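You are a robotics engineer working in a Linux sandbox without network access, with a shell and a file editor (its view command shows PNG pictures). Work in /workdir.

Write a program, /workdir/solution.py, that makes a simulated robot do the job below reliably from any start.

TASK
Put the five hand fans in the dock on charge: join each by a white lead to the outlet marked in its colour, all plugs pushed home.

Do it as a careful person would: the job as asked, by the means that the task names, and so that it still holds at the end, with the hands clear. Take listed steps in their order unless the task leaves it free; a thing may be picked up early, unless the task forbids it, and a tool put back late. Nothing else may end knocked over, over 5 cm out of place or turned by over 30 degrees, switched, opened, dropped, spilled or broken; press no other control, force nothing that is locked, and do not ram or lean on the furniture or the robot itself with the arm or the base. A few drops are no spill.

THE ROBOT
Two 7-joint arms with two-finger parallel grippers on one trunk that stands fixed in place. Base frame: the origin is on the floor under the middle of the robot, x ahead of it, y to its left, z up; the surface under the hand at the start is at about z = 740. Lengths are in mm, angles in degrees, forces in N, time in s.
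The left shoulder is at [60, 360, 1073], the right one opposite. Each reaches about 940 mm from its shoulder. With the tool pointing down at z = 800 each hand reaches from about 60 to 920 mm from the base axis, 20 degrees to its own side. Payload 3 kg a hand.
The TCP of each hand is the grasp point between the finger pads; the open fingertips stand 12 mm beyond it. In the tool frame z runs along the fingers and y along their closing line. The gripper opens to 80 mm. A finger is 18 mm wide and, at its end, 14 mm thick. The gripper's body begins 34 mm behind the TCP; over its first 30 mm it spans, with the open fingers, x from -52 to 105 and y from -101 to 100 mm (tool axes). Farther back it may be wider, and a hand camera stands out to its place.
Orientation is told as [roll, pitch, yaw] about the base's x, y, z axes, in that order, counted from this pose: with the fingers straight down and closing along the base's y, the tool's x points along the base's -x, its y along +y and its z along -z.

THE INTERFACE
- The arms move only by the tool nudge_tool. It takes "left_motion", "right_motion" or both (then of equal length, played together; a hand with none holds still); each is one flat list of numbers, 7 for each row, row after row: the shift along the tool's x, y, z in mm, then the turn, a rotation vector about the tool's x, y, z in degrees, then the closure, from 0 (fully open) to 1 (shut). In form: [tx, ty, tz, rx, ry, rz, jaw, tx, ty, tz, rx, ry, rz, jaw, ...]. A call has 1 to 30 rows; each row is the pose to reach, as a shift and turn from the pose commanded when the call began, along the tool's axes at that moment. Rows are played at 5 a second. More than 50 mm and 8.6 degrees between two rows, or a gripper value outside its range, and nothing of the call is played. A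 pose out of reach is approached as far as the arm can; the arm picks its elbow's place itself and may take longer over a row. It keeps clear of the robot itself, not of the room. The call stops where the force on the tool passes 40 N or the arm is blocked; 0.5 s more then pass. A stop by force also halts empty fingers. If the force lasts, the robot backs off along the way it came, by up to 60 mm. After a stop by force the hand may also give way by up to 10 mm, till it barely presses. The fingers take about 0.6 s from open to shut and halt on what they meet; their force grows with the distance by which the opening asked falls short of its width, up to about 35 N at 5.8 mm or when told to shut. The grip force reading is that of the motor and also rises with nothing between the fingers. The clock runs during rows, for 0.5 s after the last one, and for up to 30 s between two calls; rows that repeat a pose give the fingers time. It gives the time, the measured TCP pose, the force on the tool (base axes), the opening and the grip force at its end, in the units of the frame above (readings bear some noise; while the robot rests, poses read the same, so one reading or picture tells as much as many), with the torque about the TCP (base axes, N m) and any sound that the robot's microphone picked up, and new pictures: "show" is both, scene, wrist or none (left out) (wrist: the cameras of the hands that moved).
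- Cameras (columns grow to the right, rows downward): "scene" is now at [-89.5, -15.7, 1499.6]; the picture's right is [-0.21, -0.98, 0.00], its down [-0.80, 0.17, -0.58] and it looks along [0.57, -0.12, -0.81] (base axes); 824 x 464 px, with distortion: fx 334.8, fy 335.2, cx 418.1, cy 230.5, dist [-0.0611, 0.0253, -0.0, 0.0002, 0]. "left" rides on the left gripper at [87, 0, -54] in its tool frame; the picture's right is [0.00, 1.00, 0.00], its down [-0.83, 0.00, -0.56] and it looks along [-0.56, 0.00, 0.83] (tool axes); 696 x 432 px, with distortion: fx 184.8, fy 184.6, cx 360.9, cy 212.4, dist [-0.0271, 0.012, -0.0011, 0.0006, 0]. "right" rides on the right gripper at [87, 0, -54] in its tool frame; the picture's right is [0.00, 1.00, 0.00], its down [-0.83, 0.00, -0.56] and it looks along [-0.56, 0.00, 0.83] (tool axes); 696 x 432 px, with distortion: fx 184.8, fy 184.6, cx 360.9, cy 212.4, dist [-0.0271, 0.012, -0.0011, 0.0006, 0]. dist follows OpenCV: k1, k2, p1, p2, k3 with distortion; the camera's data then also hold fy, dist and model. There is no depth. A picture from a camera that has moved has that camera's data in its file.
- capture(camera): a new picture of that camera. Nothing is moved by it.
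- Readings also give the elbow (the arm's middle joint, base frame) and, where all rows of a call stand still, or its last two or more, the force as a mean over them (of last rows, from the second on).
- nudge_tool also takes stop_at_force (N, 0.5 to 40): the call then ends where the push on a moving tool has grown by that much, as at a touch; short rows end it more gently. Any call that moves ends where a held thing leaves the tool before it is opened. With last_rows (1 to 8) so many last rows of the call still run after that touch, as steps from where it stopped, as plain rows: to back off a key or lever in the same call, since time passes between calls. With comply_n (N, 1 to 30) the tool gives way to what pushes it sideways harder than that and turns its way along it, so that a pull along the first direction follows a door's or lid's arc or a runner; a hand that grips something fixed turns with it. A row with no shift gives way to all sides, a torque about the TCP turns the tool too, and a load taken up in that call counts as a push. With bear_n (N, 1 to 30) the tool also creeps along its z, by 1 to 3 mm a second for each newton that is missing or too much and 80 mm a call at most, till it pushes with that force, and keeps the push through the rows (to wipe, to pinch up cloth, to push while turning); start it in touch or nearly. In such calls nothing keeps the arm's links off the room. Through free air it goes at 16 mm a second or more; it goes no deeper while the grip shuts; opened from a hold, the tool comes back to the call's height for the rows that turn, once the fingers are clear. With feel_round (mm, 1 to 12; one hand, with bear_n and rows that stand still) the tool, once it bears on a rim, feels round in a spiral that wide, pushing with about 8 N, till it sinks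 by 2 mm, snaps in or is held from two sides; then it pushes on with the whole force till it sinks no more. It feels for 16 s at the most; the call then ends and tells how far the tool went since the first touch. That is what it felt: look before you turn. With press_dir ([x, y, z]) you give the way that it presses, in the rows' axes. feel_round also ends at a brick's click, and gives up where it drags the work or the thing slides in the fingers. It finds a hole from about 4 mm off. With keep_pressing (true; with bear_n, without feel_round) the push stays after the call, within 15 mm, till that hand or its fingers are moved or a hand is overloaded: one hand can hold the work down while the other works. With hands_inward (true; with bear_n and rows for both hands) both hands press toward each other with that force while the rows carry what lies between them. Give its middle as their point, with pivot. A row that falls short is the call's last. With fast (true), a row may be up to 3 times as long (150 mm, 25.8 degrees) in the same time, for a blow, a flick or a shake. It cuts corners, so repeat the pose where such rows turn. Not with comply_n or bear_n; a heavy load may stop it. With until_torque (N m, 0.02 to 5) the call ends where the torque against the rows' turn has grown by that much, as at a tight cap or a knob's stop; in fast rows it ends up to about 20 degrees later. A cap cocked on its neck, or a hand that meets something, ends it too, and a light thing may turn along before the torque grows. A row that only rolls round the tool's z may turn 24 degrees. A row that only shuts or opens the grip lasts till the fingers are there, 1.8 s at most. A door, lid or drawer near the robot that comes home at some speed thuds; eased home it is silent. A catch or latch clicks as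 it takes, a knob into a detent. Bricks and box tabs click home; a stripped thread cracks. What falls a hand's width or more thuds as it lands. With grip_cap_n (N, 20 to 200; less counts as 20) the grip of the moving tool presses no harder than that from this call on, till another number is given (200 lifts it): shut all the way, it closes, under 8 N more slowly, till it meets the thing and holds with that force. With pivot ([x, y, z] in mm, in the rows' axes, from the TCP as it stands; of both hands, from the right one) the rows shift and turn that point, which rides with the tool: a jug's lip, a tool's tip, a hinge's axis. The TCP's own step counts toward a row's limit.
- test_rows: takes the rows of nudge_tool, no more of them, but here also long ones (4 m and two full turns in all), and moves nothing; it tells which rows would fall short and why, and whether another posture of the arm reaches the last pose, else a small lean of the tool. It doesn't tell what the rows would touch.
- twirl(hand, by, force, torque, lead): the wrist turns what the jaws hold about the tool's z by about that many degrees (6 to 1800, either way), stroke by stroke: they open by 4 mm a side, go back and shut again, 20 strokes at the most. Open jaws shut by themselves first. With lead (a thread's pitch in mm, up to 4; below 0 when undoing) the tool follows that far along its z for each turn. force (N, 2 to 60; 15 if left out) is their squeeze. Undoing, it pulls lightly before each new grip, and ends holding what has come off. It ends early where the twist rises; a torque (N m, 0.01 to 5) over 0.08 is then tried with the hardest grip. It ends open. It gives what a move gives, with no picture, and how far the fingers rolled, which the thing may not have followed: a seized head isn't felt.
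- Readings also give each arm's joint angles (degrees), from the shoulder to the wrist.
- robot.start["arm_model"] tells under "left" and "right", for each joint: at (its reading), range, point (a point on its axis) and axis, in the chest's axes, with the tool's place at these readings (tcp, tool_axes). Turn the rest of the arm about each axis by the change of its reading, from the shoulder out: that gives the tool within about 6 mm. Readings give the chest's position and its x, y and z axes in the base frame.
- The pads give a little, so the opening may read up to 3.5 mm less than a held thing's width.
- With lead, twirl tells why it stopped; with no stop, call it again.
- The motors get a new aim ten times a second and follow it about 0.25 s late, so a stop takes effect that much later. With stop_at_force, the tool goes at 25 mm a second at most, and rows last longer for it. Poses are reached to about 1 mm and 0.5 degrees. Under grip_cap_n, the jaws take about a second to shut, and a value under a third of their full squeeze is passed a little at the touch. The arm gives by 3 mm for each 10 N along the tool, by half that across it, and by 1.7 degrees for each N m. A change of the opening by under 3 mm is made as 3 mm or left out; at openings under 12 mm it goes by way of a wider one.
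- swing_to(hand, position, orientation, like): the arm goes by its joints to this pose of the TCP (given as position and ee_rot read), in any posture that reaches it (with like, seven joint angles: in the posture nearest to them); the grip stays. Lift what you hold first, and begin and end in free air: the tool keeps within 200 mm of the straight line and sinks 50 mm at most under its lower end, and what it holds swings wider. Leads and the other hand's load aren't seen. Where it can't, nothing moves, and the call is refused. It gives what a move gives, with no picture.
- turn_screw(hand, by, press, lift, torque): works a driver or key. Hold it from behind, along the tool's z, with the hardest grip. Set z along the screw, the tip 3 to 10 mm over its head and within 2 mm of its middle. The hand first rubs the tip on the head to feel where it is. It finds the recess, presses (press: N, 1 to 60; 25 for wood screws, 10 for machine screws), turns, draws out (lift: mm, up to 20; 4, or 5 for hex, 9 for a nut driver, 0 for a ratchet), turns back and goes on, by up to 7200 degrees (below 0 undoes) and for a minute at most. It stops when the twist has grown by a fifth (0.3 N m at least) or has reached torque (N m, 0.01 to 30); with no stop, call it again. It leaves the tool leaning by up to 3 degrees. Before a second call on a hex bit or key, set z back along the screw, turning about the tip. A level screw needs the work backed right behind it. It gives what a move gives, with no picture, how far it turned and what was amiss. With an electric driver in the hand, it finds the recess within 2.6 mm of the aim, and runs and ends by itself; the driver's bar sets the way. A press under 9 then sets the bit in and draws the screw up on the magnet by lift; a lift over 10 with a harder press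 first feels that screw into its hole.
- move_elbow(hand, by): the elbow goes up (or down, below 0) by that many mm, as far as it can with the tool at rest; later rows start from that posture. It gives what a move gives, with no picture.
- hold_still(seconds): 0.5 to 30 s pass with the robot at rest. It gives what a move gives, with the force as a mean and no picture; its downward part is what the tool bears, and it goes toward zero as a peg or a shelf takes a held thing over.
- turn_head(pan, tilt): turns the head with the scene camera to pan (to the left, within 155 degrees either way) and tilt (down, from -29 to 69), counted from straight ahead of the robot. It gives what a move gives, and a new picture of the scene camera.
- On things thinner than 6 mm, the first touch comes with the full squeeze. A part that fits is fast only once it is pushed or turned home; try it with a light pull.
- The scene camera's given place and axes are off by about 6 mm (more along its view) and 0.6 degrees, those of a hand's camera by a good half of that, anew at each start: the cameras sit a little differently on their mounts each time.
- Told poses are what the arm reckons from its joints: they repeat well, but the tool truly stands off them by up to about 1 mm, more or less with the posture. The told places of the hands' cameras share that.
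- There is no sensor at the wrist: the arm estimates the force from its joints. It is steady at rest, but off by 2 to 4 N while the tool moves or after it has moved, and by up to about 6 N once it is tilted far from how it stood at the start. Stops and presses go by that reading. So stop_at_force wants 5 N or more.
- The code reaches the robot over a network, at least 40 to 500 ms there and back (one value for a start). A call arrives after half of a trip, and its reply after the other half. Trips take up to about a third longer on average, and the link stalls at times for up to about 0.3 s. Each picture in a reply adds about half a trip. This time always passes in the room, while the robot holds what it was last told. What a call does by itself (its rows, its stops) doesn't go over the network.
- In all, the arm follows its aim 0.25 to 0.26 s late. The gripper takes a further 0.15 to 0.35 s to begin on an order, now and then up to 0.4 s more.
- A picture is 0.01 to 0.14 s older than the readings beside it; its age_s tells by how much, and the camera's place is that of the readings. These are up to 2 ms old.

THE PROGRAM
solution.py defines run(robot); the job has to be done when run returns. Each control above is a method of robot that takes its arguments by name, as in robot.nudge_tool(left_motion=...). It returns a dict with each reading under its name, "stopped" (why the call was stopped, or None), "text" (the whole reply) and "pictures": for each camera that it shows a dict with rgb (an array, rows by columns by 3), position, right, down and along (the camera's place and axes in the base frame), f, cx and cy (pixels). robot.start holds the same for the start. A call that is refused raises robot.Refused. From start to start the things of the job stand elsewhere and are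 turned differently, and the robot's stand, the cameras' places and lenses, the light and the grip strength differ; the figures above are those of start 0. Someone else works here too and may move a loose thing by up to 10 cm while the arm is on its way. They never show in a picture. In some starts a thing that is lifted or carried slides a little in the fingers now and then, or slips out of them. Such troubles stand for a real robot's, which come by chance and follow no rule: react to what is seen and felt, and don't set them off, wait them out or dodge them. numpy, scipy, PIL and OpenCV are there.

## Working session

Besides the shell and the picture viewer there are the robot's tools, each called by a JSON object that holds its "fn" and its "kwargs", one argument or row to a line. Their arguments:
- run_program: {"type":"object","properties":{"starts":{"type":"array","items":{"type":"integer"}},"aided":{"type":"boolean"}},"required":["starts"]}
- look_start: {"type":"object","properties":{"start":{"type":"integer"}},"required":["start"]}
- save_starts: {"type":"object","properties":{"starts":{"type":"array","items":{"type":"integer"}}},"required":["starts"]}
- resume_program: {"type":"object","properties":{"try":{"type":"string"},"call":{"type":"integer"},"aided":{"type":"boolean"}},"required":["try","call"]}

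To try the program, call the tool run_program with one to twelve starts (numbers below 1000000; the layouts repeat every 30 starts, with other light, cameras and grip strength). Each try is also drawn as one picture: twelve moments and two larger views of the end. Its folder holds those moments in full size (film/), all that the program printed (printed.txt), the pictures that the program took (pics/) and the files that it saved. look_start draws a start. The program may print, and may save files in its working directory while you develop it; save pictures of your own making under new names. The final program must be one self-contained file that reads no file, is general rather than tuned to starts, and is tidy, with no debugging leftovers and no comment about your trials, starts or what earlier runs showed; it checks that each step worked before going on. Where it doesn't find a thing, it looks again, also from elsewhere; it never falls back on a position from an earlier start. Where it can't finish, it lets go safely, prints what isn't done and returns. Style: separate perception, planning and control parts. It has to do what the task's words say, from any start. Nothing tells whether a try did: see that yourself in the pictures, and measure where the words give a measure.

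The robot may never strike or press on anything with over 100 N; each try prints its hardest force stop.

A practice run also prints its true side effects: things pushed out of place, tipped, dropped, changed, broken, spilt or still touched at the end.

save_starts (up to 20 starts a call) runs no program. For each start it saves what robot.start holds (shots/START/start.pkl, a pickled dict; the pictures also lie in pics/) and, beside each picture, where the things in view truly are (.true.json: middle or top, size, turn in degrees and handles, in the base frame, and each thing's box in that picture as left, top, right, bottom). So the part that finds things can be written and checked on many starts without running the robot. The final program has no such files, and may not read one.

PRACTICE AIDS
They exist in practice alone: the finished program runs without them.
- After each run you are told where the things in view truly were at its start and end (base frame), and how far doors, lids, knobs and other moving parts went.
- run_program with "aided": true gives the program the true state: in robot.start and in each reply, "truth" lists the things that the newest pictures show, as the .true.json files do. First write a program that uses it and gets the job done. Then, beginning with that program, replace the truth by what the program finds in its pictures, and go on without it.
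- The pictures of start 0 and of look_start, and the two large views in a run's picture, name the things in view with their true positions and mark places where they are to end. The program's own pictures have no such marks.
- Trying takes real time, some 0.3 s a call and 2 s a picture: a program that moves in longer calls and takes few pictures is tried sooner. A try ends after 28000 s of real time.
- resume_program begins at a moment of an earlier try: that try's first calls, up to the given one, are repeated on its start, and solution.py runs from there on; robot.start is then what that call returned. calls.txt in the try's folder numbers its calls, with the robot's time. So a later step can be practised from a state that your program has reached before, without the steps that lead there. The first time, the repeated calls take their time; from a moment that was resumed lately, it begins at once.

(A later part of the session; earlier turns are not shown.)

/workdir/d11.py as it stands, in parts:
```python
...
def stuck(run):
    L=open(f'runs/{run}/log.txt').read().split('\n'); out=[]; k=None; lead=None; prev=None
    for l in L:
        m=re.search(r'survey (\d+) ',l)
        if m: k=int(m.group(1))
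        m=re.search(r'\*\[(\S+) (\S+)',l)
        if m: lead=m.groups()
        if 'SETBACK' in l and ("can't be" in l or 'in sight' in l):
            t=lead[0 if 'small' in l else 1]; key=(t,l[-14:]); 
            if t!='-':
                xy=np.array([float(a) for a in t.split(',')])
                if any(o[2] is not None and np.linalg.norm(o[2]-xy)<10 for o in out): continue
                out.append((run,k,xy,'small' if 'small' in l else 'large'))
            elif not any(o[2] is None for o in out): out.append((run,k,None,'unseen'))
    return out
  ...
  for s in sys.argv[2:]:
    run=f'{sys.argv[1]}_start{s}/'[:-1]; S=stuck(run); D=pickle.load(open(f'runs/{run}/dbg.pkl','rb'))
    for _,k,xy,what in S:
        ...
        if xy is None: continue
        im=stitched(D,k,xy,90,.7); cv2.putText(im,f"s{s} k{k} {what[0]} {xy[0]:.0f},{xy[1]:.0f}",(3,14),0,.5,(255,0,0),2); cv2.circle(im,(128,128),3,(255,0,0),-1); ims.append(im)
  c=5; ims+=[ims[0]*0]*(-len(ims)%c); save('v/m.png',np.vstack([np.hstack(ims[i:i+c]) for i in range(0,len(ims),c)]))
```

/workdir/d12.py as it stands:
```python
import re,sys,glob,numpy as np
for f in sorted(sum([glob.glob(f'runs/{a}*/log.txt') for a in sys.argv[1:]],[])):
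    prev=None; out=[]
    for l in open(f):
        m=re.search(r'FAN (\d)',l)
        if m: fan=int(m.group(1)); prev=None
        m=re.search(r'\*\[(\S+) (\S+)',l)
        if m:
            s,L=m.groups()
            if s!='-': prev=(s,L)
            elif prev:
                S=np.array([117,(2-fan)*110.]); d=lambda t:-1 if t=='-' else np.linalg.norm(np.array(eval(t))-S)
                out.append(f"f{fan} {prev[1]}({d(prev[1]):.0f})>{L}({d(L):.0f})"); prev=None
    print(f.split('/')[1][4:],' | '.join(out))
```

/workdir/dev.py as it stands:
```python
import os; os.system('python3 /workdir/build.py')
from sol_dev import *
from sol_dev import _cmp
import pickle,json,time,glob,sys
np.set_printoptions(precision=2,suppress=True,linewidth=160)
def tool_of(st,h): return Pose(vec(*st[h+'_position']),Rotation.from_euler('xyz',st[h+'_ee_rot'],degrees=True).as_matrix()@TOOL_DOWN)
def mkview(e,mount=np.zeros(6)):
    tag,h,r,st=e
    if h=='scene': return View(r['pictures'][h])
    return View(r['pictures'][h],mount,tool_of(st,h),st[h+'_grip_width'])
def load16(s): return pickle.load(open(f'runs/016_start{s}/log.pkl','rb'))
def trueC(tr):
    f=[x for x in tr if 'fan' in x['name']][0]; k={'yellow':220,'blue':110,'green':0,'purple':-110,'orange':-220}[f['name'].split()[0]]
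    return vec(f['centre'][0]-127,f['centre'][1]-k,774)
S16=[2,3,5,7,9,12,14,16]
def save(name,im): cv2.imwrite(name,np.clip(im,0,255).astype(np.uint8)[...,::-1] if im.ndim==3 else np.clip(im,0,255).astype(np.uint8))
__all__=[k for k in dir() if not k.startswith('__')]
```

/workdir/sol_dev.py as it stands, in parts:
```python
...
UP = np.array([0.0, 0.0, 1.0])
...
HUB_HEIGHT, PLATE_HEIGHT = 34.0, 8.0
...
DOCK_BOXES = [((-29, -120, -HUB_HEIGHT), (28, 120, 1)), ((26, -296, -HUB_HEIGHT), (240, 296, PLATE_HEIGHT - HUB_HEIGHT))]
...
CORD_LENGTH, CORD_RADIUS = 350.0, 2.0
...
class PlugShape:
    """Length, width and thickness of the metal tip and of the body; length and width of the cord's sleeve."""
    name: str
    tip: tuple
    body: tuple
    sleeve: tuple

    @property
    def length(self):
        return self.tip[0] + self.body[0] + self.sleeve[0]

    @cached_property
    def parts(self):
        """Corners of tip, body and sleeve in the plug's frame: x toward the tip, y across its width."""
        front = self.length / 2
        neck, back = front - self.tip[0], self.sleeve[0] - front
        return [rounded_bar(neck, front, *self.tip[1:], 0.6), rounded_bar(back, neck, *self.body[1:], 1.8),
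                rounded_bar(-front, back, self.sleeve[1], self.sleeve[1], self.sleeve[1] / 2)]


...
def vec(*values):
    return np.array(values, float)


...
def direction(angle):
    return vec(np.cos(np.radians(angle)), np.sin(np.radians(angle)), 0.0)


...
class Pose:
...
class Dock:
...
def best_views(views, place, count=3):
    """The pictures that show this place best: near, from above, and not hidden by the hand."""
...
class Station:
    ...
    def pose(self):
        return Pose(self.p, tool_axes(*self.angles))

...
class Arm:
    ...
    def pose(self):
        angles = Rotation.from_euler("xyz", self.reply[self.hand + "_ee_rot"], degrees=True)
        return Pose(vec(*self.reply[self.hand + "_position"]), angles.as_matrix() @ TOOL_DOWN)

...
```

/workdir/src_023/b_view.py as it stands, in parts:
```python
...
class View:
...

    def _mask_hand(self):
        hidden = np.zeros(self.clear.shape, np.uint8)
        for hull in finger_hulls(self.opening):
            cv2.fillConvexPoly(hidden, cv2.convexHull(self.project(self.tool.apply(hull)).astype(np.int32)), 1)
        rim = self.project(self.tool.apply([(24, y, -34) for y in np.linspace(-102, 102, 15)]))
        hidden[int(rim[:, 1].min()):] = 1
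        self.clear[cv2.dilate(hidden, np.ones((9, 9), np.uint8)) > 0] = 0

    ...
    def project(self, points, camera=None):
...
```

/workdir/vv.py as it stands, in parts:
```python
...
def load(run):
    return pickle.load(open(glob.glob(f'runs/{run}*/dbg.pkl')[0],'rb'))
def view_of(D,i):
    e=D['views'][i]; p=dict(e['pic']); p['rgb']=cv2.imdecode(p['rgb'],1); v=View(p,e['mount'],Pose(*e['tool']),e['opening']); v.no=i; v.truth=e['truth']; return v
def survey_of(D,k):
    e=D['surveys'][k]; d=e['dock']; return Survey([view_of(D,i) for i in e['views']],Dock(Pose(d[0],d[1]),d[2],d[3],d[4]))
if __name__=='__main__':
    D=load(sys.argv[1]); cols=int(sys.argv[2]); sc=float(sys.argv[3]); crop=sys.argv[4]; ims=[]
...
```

View /workdir/v/m1.png

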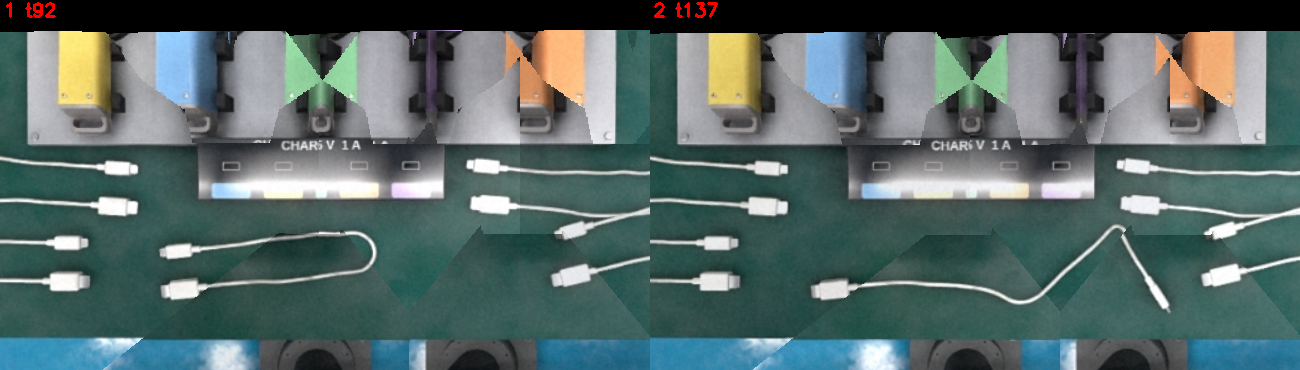

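```bash
cd /workdir
grep -v -E "joints|leads" runs/024_start6/log.txt | grep -B26 "didn't go into" | grep -v aim | cut -c1-120; echo; grep -v -E "joints|   !|leads" runs/024_start12/log.txt | awk '/survey 5 /,/survey 13 /' | cut -c1-130; grep -h -B2 "40 N" runs/024_start{2,5,8,15}/log.txt | cut -c1-110
```

```text
[175] down 4.42 [-0.6 -1.   0.9]
[197] survey 3 [34, 35, 36, 37, 38] 9 plugs; 
[207] close 39 l[331. 128. 745.] h148 r0 p-0 s0.84 e[-0.2 -0.5  0.2] tilt90
[211] down 0.4 [-0.1 -0.9  0.2]
[213] grip 16.2
[219] held 40 l[470.  39. 877.] h-100 r80 p-90 s0.47 e[-0.2 -0.6  0.6] tilt7
[219] held change [ 0.1  0.8 -0. ] [-0.   0.   0.4] 16.2
[219] hole -0.25
[227] push [ 0.7 -0.4  0.3] [-2.3  1.3  3.6] [] 16.2
[232] push [0.8 0.1 0.3] [-3.4  0.   2.2] [] 16.2
[238] push [-1.8 -0.2  0.3] [-3.6  0.5  2.5] [] 16.2
[244] push [0.1 1.  0.2] [-2.6  0.6  2.9] [] 16.2
[250] push [-0.2 -1.5  0.5] [-4.   0.9  5.4] [] 16.2
[256] push [ 3.4  0.  -4.2] [-2.3  1.7  2.8] [] 16.2
[258] push [ 3.5 -0.1 -4.4] [-3.   2.1  2. ] [] 16.2
[261] push [ 2.9  0.2 -7. ] [-3.3  1.3  2.3] [] 16.2
[264] push [ 2.9  0.2 -7.1] [-4.1  1.5  1.5] [] 16.2
[270] push [-3.   0.2  0.3] [-2.7  1.4  1.1] [] 16.2
[271] after 41
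[271] SETBACK the large plug didn't go into its hole

[319] survey 5 [49, 50, 51, 52, 53] 7 plugs; l[565. 126. 745.] h-91 r0 p-0 s0.49 e[ 1.4 -0.   2.5] tilt77
[332] close 54 l[456. 118. 745.] h-169 r0 p-0 s0.85 e[-0.8  0.7 -1.4] tilt90
[338] down -0.06 [-0.6 -0.1  1.6]
[340] grip 16.2
[345] held 55 l[569.  30. 879.] h94 r86 p-89 s0.43 e[ 0.8 -0.9 -0.6] tilt1
[345] held change [-1.4  0.2 -0. ] [ 0.  0. -1.] 16.2
[345] hole 0.0
[351] aim (0, 0) [ 0.1 -0.8  2.2]
[356] push [ 0.  -0.4 -8.9] [-1.4  0.8  1.3] ['snap'] 16.2
[359] after 56
[359] FAN 3 -168.0
[380] survey 6 [57, 58, 59, 60, 61] 5 plugs; 
[380] carry small 0.0 [ 535.7 -204.7  753.4] [-87.2   0.    0. ] [ 448.1 -210.7  743.9] -75.0
[394] close 62 s[ 535. -203.  744.] h94 r0 p-0 s0.78 e[-0.6  0.2 -0.4] tilt90
[399] down -0.27 [-1.8 -0.9 -0.5]
[401] grip 12.3
[407] down 0.25 [-2.3  0.2  2.2]
[411] close 63 s[ 447. -212.  744.] h104 r0 p-0 s0.12 e[-8.  -2.2  0.1] tilt90
[411] SETBACK the small plug is no longer where it was
[429] survey 7 [64, 65, 66, 67, 68] 4 plugs; 
[429] SETBACK the small plug isn't in sight
[455] survey 8 [69, 70, 71, 72, 73, 74] 5 plugs; s[ 495. -312.  744.] h93 r1 p-2 s0.57 e[0.3 0.7 0.2] tilt90
[468] close 75 s[ 452. -221.  744.] h117 r0 p-0 s0.77 e[ 1.7 -0.3 -0.4] tilt90
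[474] down 0.01 [-1.5  0.6  4.4]
[476] grip 12.3
[482] held 76 s[ 687. -172.  880.] h105 r75 p-90 s0.47 e[ 0.7 -0.6 -0.6] tilt2
[482] held change [ 1.3  0.2 -0. ] [-0.   0.1 -0.5] 12.3
[482] hole 0.0
[488] aim (0, 0) [ 0.1 -0.2  3.3]
[492] push [-0.2  0.5 -7.1] [-3.5 -2.8 20.7] ['snap'] 12.3
[496] after 77
[510] survey 9 [78, 79, 80, 81, 82] 4 plugs; 
[510] carry large 0.0 [ 514.6 -193.8  753.4] [-16.2   0.    0. ] [ 458.1 -210.8  744.7] -0.0
[522] close 83 l[ 513. -193.  745.] h164 r0 p-0 s0.69 e[-0.5 -0.4 -1.2] tilt90
[527] down 0.63 [-1.4 -1.5 -0.7]
[529] grip 16.2
[534] down 1.25 [-2.5  0.9 -0.1]
[538] close 84 l[ 460. -211.  745.] h178 r0 p-0 s0.79 e[ 0.2 -0.5 -0.7] tilt90
[541] down -0.09 [-1.8  1.   0.5]
[543] grip 16.2
[549] held 85 l[ 571. -151.  877.] h83 r83 p-89 s0.41 e[ 1.3 -0.9  0.6] tilt1
[549] held change [-0.4  0.  -0. ] [ 0.   0.  -0.7] 16.2
[549] hole 0.0
[555] aim (0, 0) [-0.3  0.3  2.4]
[559] push [ 0.   0.5 -8.6] [ 0.  -3.1 -2.4] ['snap'] 16.2
[562] after 86
[562] FAN 0 -168.0
[583] survey 10 [87, 88, 89, 90, 91] 3 plugs; 
[583] scrape small [581.7 101.5 760.2] [-27.2  30.    0. ] [-12.4   6.4  -0. ]
[596] close 92 s[576. 111. 745.] h-121 r0 p-0 s0.31 e[-0.9  0.4  2.3] tilt86
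[596] SETBACK the small plug is no longer where it was
[613] survey 11 [93, 94, 95, 96, 97] 3 plugs; 
[613] scrape small [581.9 101.1 760.2] [-27.8  30.    0. ] [-12.4   6.5  -0. ]
[626] close 98 s[576. 112. 745.] h-121 r0 p-0 s0.36 e[-0.8  0.6  2.2] tilt86
[631] down 6.4 [-1.5  0.3  0.8]
[631] SETBACK the fingers met something above the plug
[650] survey 12 [99, 100, 101, 102, 103, 104] 3 plugs; s[576. 112. 746.] h-117 r11 p-6 s0.71 e[-0.1  0.  -0.5] tilt85
[650] scrape small [585.  107.2 764.1] [-27.  30.   0.] [-12.5   6.4  -0. ]
[661] close 105 s[575. 113. 747.] h-117 r11 p-6 s0.62 e[-0.   1.3 -1.1] tilt85
[666] down 2.78 [-0.7  0.1  0.5]
[685] survey 13 [106, 107, 108, 109, 110, 111] 4 plugs; l[591.  97. 750.] h-138 r1 p-8 s0.56 e[ 1.4 -0.3  0.9] tilt69
[519] grip 16.2
[524] down 0.54 [0.7 2.8 3. ]
[526]    ! stopped in row 1 (right hand): the force on the tool passed its limit at 40 N (the readings are fro
--
[304] hole 0.0
[311] aim (0, 0) [-0.3 -0.   2.8]
[315]    ! heard: snap | stopped in row 16 (left hand): the force on the tool passed its limit at 40 N (the re
--
[1038] grip 12.1
[1043] down 0.09 [0.  1.3 0.5]
[1044]    ! stopped in row 1 (right hand): the force on the tool passed its limit at 40 N (the readings are fr
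--
[1601]   leads [-125,-17 -102,146 d118c] *[-71,-168 -109,-161 d15c]
[1614] close 270 s[448. -79. 744.] h78 r0 p-0 s0.93 e[0.6 0.3 0.2] tilt90
[1619]    ! stopped in row 5 (right hand): the force on the tool passed its limit at 40 N (the readings are fr
```

```bash
cd /workdir && cat > src/e_trail.py <<'E'


# ============================================================================
# Perception: a cord in space
# ============================================================================

CORD_STEP = 5.0
BENDS = np.array([(0, 0, 0)] + [size * direction(a) for size, count in ((0.14, 6), (0.34, 9))
                                for a in np.arange(count) * 360 / count])[:, :2]


def inside_boxes(points, boxes, margin=0.0):
    low, high = np.array(boxes, float).transpose(1, 0, 2)
    return ((points[..., None, :] > low - margin) & (points[..., None, :] < high + margin)).all(-1).any(-1)


def cord_evidence(views, points, ways):
    """How clearly the pictures show a white cord through these points along these ways, from 0 to 1."""
    total, weights = np.zeros(len(points)), np.full(len(points), 0.25)
    for view in views:
        pixels = view.project(points)
        along = view.project(points + ways) - pixels
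        distance = np.linalg.norm(points - view.camera.p, axis=1)
        across = along[:, ::-1] * (1, -1) / (np.linalg.norm(along, axis=1)[:, None] + 1e-9)
        across *= (1.6 + CORD_RADIUS * view.focal[0] / np.maximum(view.camera.local(points)[:, 2], 40))[:, None]
        grid = np.stack([pixels, pixels - across, pixels + across]).astype(np.float32)
        middle, left, right = cv2.remap(view.whiteness, grid, None, cv2.INTER_LINEAR)
        ridge = np.clip((middle - np.maximum(left, right)) / 0.2, 0, 1)
        ridge = 0.6 * ridge + 0.4 * np.clip((2 * middle - left - right) / 0.7, 0, 1)
        weight = cv2.remap(view.clear, grid[:1], None, cv2.INTER_NEAREST)[0] * np.minimum(220 / distance, 1) ** 3
        total += weight * ridge * np.clip((middle - view.white_level + 0.75) / 0.45, 0, 1)
        weights += weight
    return total / weights


def follow_cord(views, dock, start, way, length=CORD_LENGTH):
    """The run of the cord that leaves this point this way, by a beam search through all the pictures.

    Returns its points and the evidence for each."""
    points, ways, merit, trail = start[None], way[None], np.zeros(1), []
    for _ in range(int(length / CORD_STEP)):
        side = np.cross(ways, np.where(abs(ways[:, 2:]) < 0.8, UP, UP[::-1]))
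        side /= np.linalg.norm(side, axis=1)[:, None]
        ways = (ways[:, None] + BENDS @ np.stack([side, np.cross(ways, side)], 1)).reshape(-1, 3)
        ways /= np.linalg.norm(ways, axis=1)[:, None]
        parents, bends = np.divmod(np.arange(len(ways)), len(BENDS))
        points = points[parents] + CORD_STEP * ways
        local, evidence = dock.frame.local(points), cord_evidence(views, points, ways)
        solid = inside_boxes(local, DOCK_BOXES[:2], -2) | (local[:, 2] < 0.5 - HUB_HEIGHT)
        merit = merit[parents] + evidence - 1.5 * (BENDS[bends] ** 2).sum(1) - solid
        order = np.argsort(-merit)[:3000]
        cells = np.rint(np.hstack([points[order] / 1.5, ways[order] / 0.3])) @ 1009.0 ** np.arange(6) % 1e15
        keep = order[np.sort(np.unique(cells, return_index=True)[1])[:450]]
        points, ways, merit = points[keep], ways[keep], merit[keep]
        trail.append((parents[keep], points, evidence[keep]))
    index, run = 0, []
    for parents, points, evidence in reversed(trail):
        run.append((*points[index], evidence[index]))
        index = parents[index]
    run = np.array(run[::-1])
    return run[:, :3], run[:, 3]
E
python3 - <<'E'
s=open('/workdir/src/e_trail.py').read()
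s=s.replace('''        cells = np.rint(np.hstack([points[order] / 1.5, ways[order] / 0.3])) @ 1009.0 ** np.arange(6) % 1e15
''','''        cells = np.rint(np.hstack([points[order] / 1.5, ways[order] / 0.3])).astype(np.int64) @ 1009 ** np.arange(6)
''')
open('/workdir/src/e_trail.py','w').write(s)
s=open('/workdir/src/b_view.py').read()
s=s.replace('''    def _mask_hand(self):''','''    @cached_property
    def white_level(self):
        return np.percentile(self.whiteness[self.clear > 0], 99.5)

    def _mask_hand(self):''')
open('/workdir/src/b_view.py','w').write(s)
E
cat > t_cord.py <<'E'
from vv import *
import re
def tethered(run):
    out=[];k=None
    for l in open(f'runs/{run}/log.txt'):
        m=re.search(r'FAN (\d)',l)
        if m: fan=int(m.group(1)); first=True
        m=re.search(r'survey (\d+) ',l)
        if m: k=int(m.group(1))
        m=re.search(r'\*\[(\S+) (\S+)',l)
        if 'snap' in l and 'push' in l and first==True: first='seated'
        elif m and first=='seated': out.append((k,fan)); first=False
    return out
if __name__=='__main__':
  ims=[]
  for run in sorted(sum([glob.glob(f'runs/{a}') for a in sys.argv[1:]],[])):
    run=run.split('/')[1]; D=pickle.load(open(f'runs/{run}/dbg.pkl','rb')); res=[]
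    for k,fan in tethered(run):
        e=D['surveys'][k]; d=e['dock']; dock=Dock(Pose(d[0],d[1]),d[2],d[3],d[4]); vs=[view_of(D,i) for i in e['views']]
        t=time.time(); P,ev=follow_cord(vs,dock,dock.sockets[fan]+33*UP,UP,375); t=time.time()-t
        T=[x for v in vs for x in v.truth if x['name'].startswith('large')]
        tails=np.array([x['centre']-23*np.sin(np.radians(x['tilt']))*direction(x['yaw']+90) for x in T if x['centre'][2]<780])
        dd=np.linalg.norm(P[-16:,None]-tails,axis=2).min(1); res.append(f"k{k}f{fan} {dd.min():.0f}@{(len(P)-16+dd.argmin()+1)*5} e{ev.mean():.2f}")
        if dd.min()>10:
            v=min(vs,key=lambda v:np.linalg.norm(v.camera.p-P.mean(0))); im=v.rgb.astype(np.uint8).copy()
            for q,s in zip(v.project(P),ev): cv2.circle(im,np.rint(q).astype(int).tolist(),1,(255,0,0) if s>.4 else (0,0,255),-1)
            im=im[0:330,130:560].copy(); cv2.putText(im,f'{run[9:]} k{k} f{fan}',(3,14),0,.5,(255,0,0),2); ims.append(im)
    print(run[9:],round(t,1),' | '.join(res))
  ims=ims[:9]
  if ims: c=3; ims+=[ims[0]*0]*(-len(ims)%c); save('v/m.png',np.vstack([np.hstack(ims[i:i+c]) for i in range(0,len(ims),c)]))
E
python3 t_cord.py '024*'
```

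```text
0 0.6 k3f2 422@300 e0.00 | k6f1 406@300 e0.00
12 0.5 k2f2 411@300 e0.00 | k5f1 398@300 e0.00 | k9f3 400@300 e0.00 | k18f0 389@300 e0.00 | k33f4 413@300 e0.00
15 0.6 k2f2 401@300 e0.00 | k20f1 423@300 e0.00 | k24f3 400@300 e0.00 | k40f4 409@300 e0.00
2 0.6 k6f2 444@300 e0.00 | k8f1 407@300 e0.00 | k12f3 423@300 e0.00 | k14f0 407@300 e0.00
4 0.6 k2f2 100@375 e0.81 | k5f1 403@300 e0.00 | k7f3 411@300 e0.00 | k12f0 407@300 e0.00 | k14f4 386@300 e0.00
5 0.6 k2f2 411@300 e0.00 | k4f1 166@375 e0.71 | k19f3 410@300 e0.00 | k21f0 208@305 e0.75 | k24f4 389@300 e0.00
6 0.6 k2f2 417@300 e0.00 | k6f1 391@300 e0.00 | k23f3 415@300 e0.00 | k48f4 411@300 e0.00
8 0.6 k19f1 411@300 e0.00 | k24f3 418@300 e0.00 | k26f0 411@300 e0.00
9 0.6 k16f1 426@300 e0.00 | k31f3 415@300 e0.00
```

```bash
cd /workdir && cat > t_fin.py <<'E'
from vv import *
import re
ims=[]
for run in sorted(sum([glob.glob(f'runs/{a}') for a in sys.argv[1:]],[])):
    D=pickle.load(open(f'{run}/dbg.pkl','rb')); n=len(D['views']); vs=[view_of(D,i) for i in range(n-4,n)]
    d=D['surveys'][-1]['dock']; dock=Dock(Pose(d[0],d[1]),d[2],d[3],d[4]); res=[]; runs=[]
    for fan in range(5):
        P,ev=follow_cord(vs,dock,dock.sockets[fan]+33*UP,UP,375); dd=np.linalg.norm(P-dock.outlets[dock.outlet_of_fan[fan]]-37*UP,axis=1)
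        res.append(f"{dd.min():.0f}@{dd.argmin()*5+5} e{ev[:dd.argmin()+1].mean():.2f}"); runs.append((P,ev))
    print(run[9:],' | '.join(res))
    for v in vs[1:3]:
        im=cv2.resize(v.rgb.astype(np.uint8)[60:300,140:580],None,fx=1.5,fy=1.5,interpolation=cv2.INTER_CUBIC)
        for (P,ev),c in zip(runs,[(255,0,0),(0,0,255),(0,200,0),(255,0,255),(0,200,200)]):
            for q in v.project(P): cv2.circle(im,np.rint((q-[140,60])*1.5).astype(int).tolist(),1,c,-1)
        ims.append(im)
ims=ims[:6]; save('v/m.png',np.vstack([np.hstack(ims[i:i+2]) for i in range(0,len(ims),2)]))
E
python3 t_fin.py '023*' '024_start4' '024_start5' 024_start15
```

```text
start1 57@235 e0.71 | 32@355 e0.79 | 57@300 e0.75 | 30@340 e0.79 | 92@220 e0.71
start3 57@225 e0.72 | 32@350 e0.84 | 59@325 e0.79 | 30@355 e0.81 | 60@230 e0.70
start7 54@225 e0.72 | 32@355 e0.81 | 56@375 e0.57 | 31@365 e0.80 | 54@225 e0.73
start15 200@100 e0.02 | 26@145 e0.66 | 74@105 e0.61 | 35@160 e0.74 | 90@220 e0.71
start4 103@190 e0.71 | 31@365 e0.83 | 24@340 e0.78 | 30@345 e0.81 | 52@225 e0.71
start5 52@240 e0.69 | 79@375 e0.63 | 33@335 e0.75 | 27@335 e0.81 | 95@200 e0.76
```

View /workdir/v/m.png

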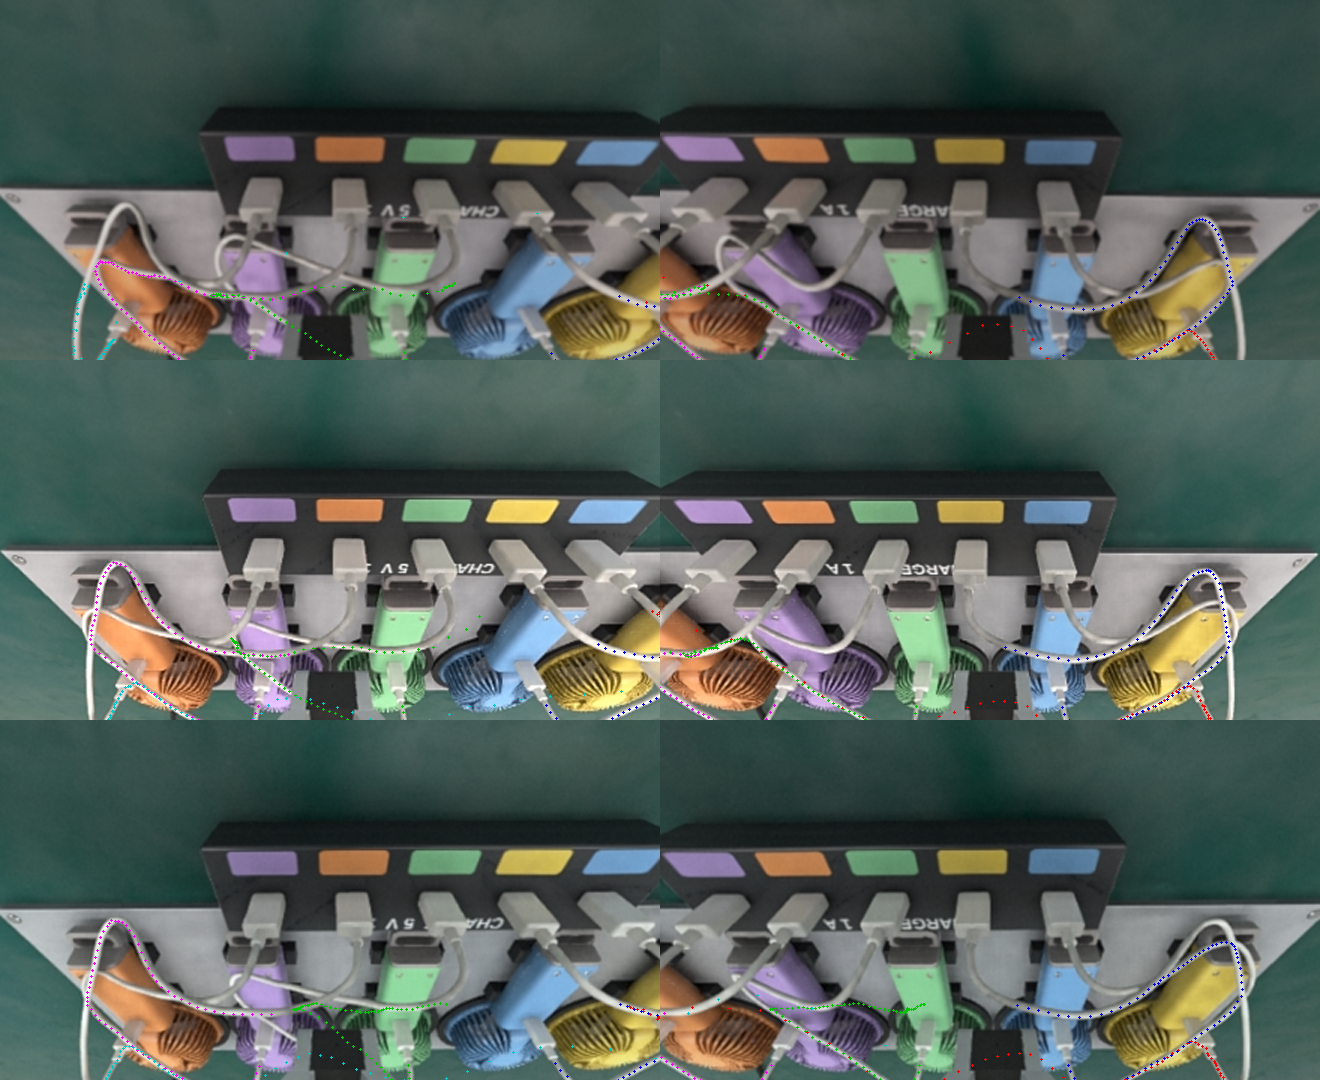

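```bash
cd /workdir && python3 - <<'E'
s=open('/workdir/src/e_trail.py').read()
a=s.index("        grid = np.stack([pixels, pixels - across"); b=s.index("        weights += weight")
s=s[:a]+'''        grid = (pixels + across * vec(0, -1, 1, -0.45, 0.45)[:, None, None]).astype(np.float32)
        middle, left, right, *flanks = cv2.remap(view.whiteness, grid, None, cv2.INTER_LINEAR)
        lighter = np.clip((middle - np.maximum(left, right)) / 0.3, 0, 1)
        borders = [np.clip(np.maximum(abs(flank - beside), middle - beside) / 0.2, 0, 1)
                   for flank, beside in zip(flanks, (left, right))]
        pale = np.clip((middle - view.white_level + 1.05) / 0.35, 0, 1)
        weight = cv2.remap(view.clear, grid[:1], None, cv2.INTER_NEAREST)[0] * np.minimum(220 / distance, 1) ** 3
        total += weight * pale * (0.2 + 0.35 * lighter + 0.45 * borders[0] * borders[1])
'''+s[b:]
open('/workdir/src/e_trail.py','w').write(s)
E
python3 t_fin.py '023*' '024_start4' '024_start5' 024_start15
cat > d14.py <<'E'
from d11 import *
ims=[]
for s in sys.argv[2:]:
    run=f'{sys.argv[1]}_start{s}'; D=pickle.load(open(f'runs/{run}/dbg.pkl','rb'))
    for _,k,xy,what in stuck(run):
        if xy is None: continue
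        S=survey_of(D,k); F=S.dock.frame; vs=[view_of(D,i) for i in D['surveys'][k]['views']]
        p=min(S.plugs,key=lambda p:np.linalg.norm(F.local(p.pose.p)[:2]-xy)); P,ev=follow_cord(vs,S.dock,p.tail,-p.axis,130)
        v=best_views(vs,p.tail)[0]; c=v.project(P[8]); im=cv2.getRectSubPix(v.rgb.astype(np.uint8),(172,172),c.tolist()); im=cv2.resize(im,None,fx=1.5,fy=1.5,interpolation=cv2.INTER_CUBIC)
        for q,e in zip(v.project(P),ev): cv2.circle(im,np.rint((q-c+86)*1.5).astype(int).tolist(),1,(255,0,0) if e>.5 else (0,0,255),-1)
        cv2.putText(im,f's{s} k{k} '+' '.join('%d'%(z-740) for z in P[1::5,2]),(3,14),0,.45,(255,255,0),1); ims.append(im)
c=5; ims+=[ims[0]*0]*(-len(ims)%c); save('v/m.png',np.vstack([np.hstack(ims[i:i+c]) for i in range(0,len(ims),c)]))
E
python3 d14.py 024 0 2 5 6 8 9 12 15
```

```text
start1 57@240 e0.75 | 33@360 e0.79 | 22@355 e0.75 | 30@340 e0.79 | 93@215 e0.75
start3 59@230 e0.75 | 32@345 e0.84 | 60@320 e0.81 | 30@355 e0.82 | 57@225 e0.75
start7 95@210 e0.75 | 32@340 e0.83 | 83@85 e0.66 | 31@365 e0.81 | 57@230 e0.75
start15 98@375 e0.50 | 37@130 e0.66 | 57@170 e0.70 | 35@155 e0.79 | 91@200 e0.72
start4 94@210 e0.76 | 31@340 e0.83 | 16@355 e0.78 | 30@340 e0.82 | 57@225 e0.73
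start5 86@195 e0.73 | 79@375 e0.69 | 38@325 e0.78 | 27@340 e0.81 | 94@375 e0.78
```

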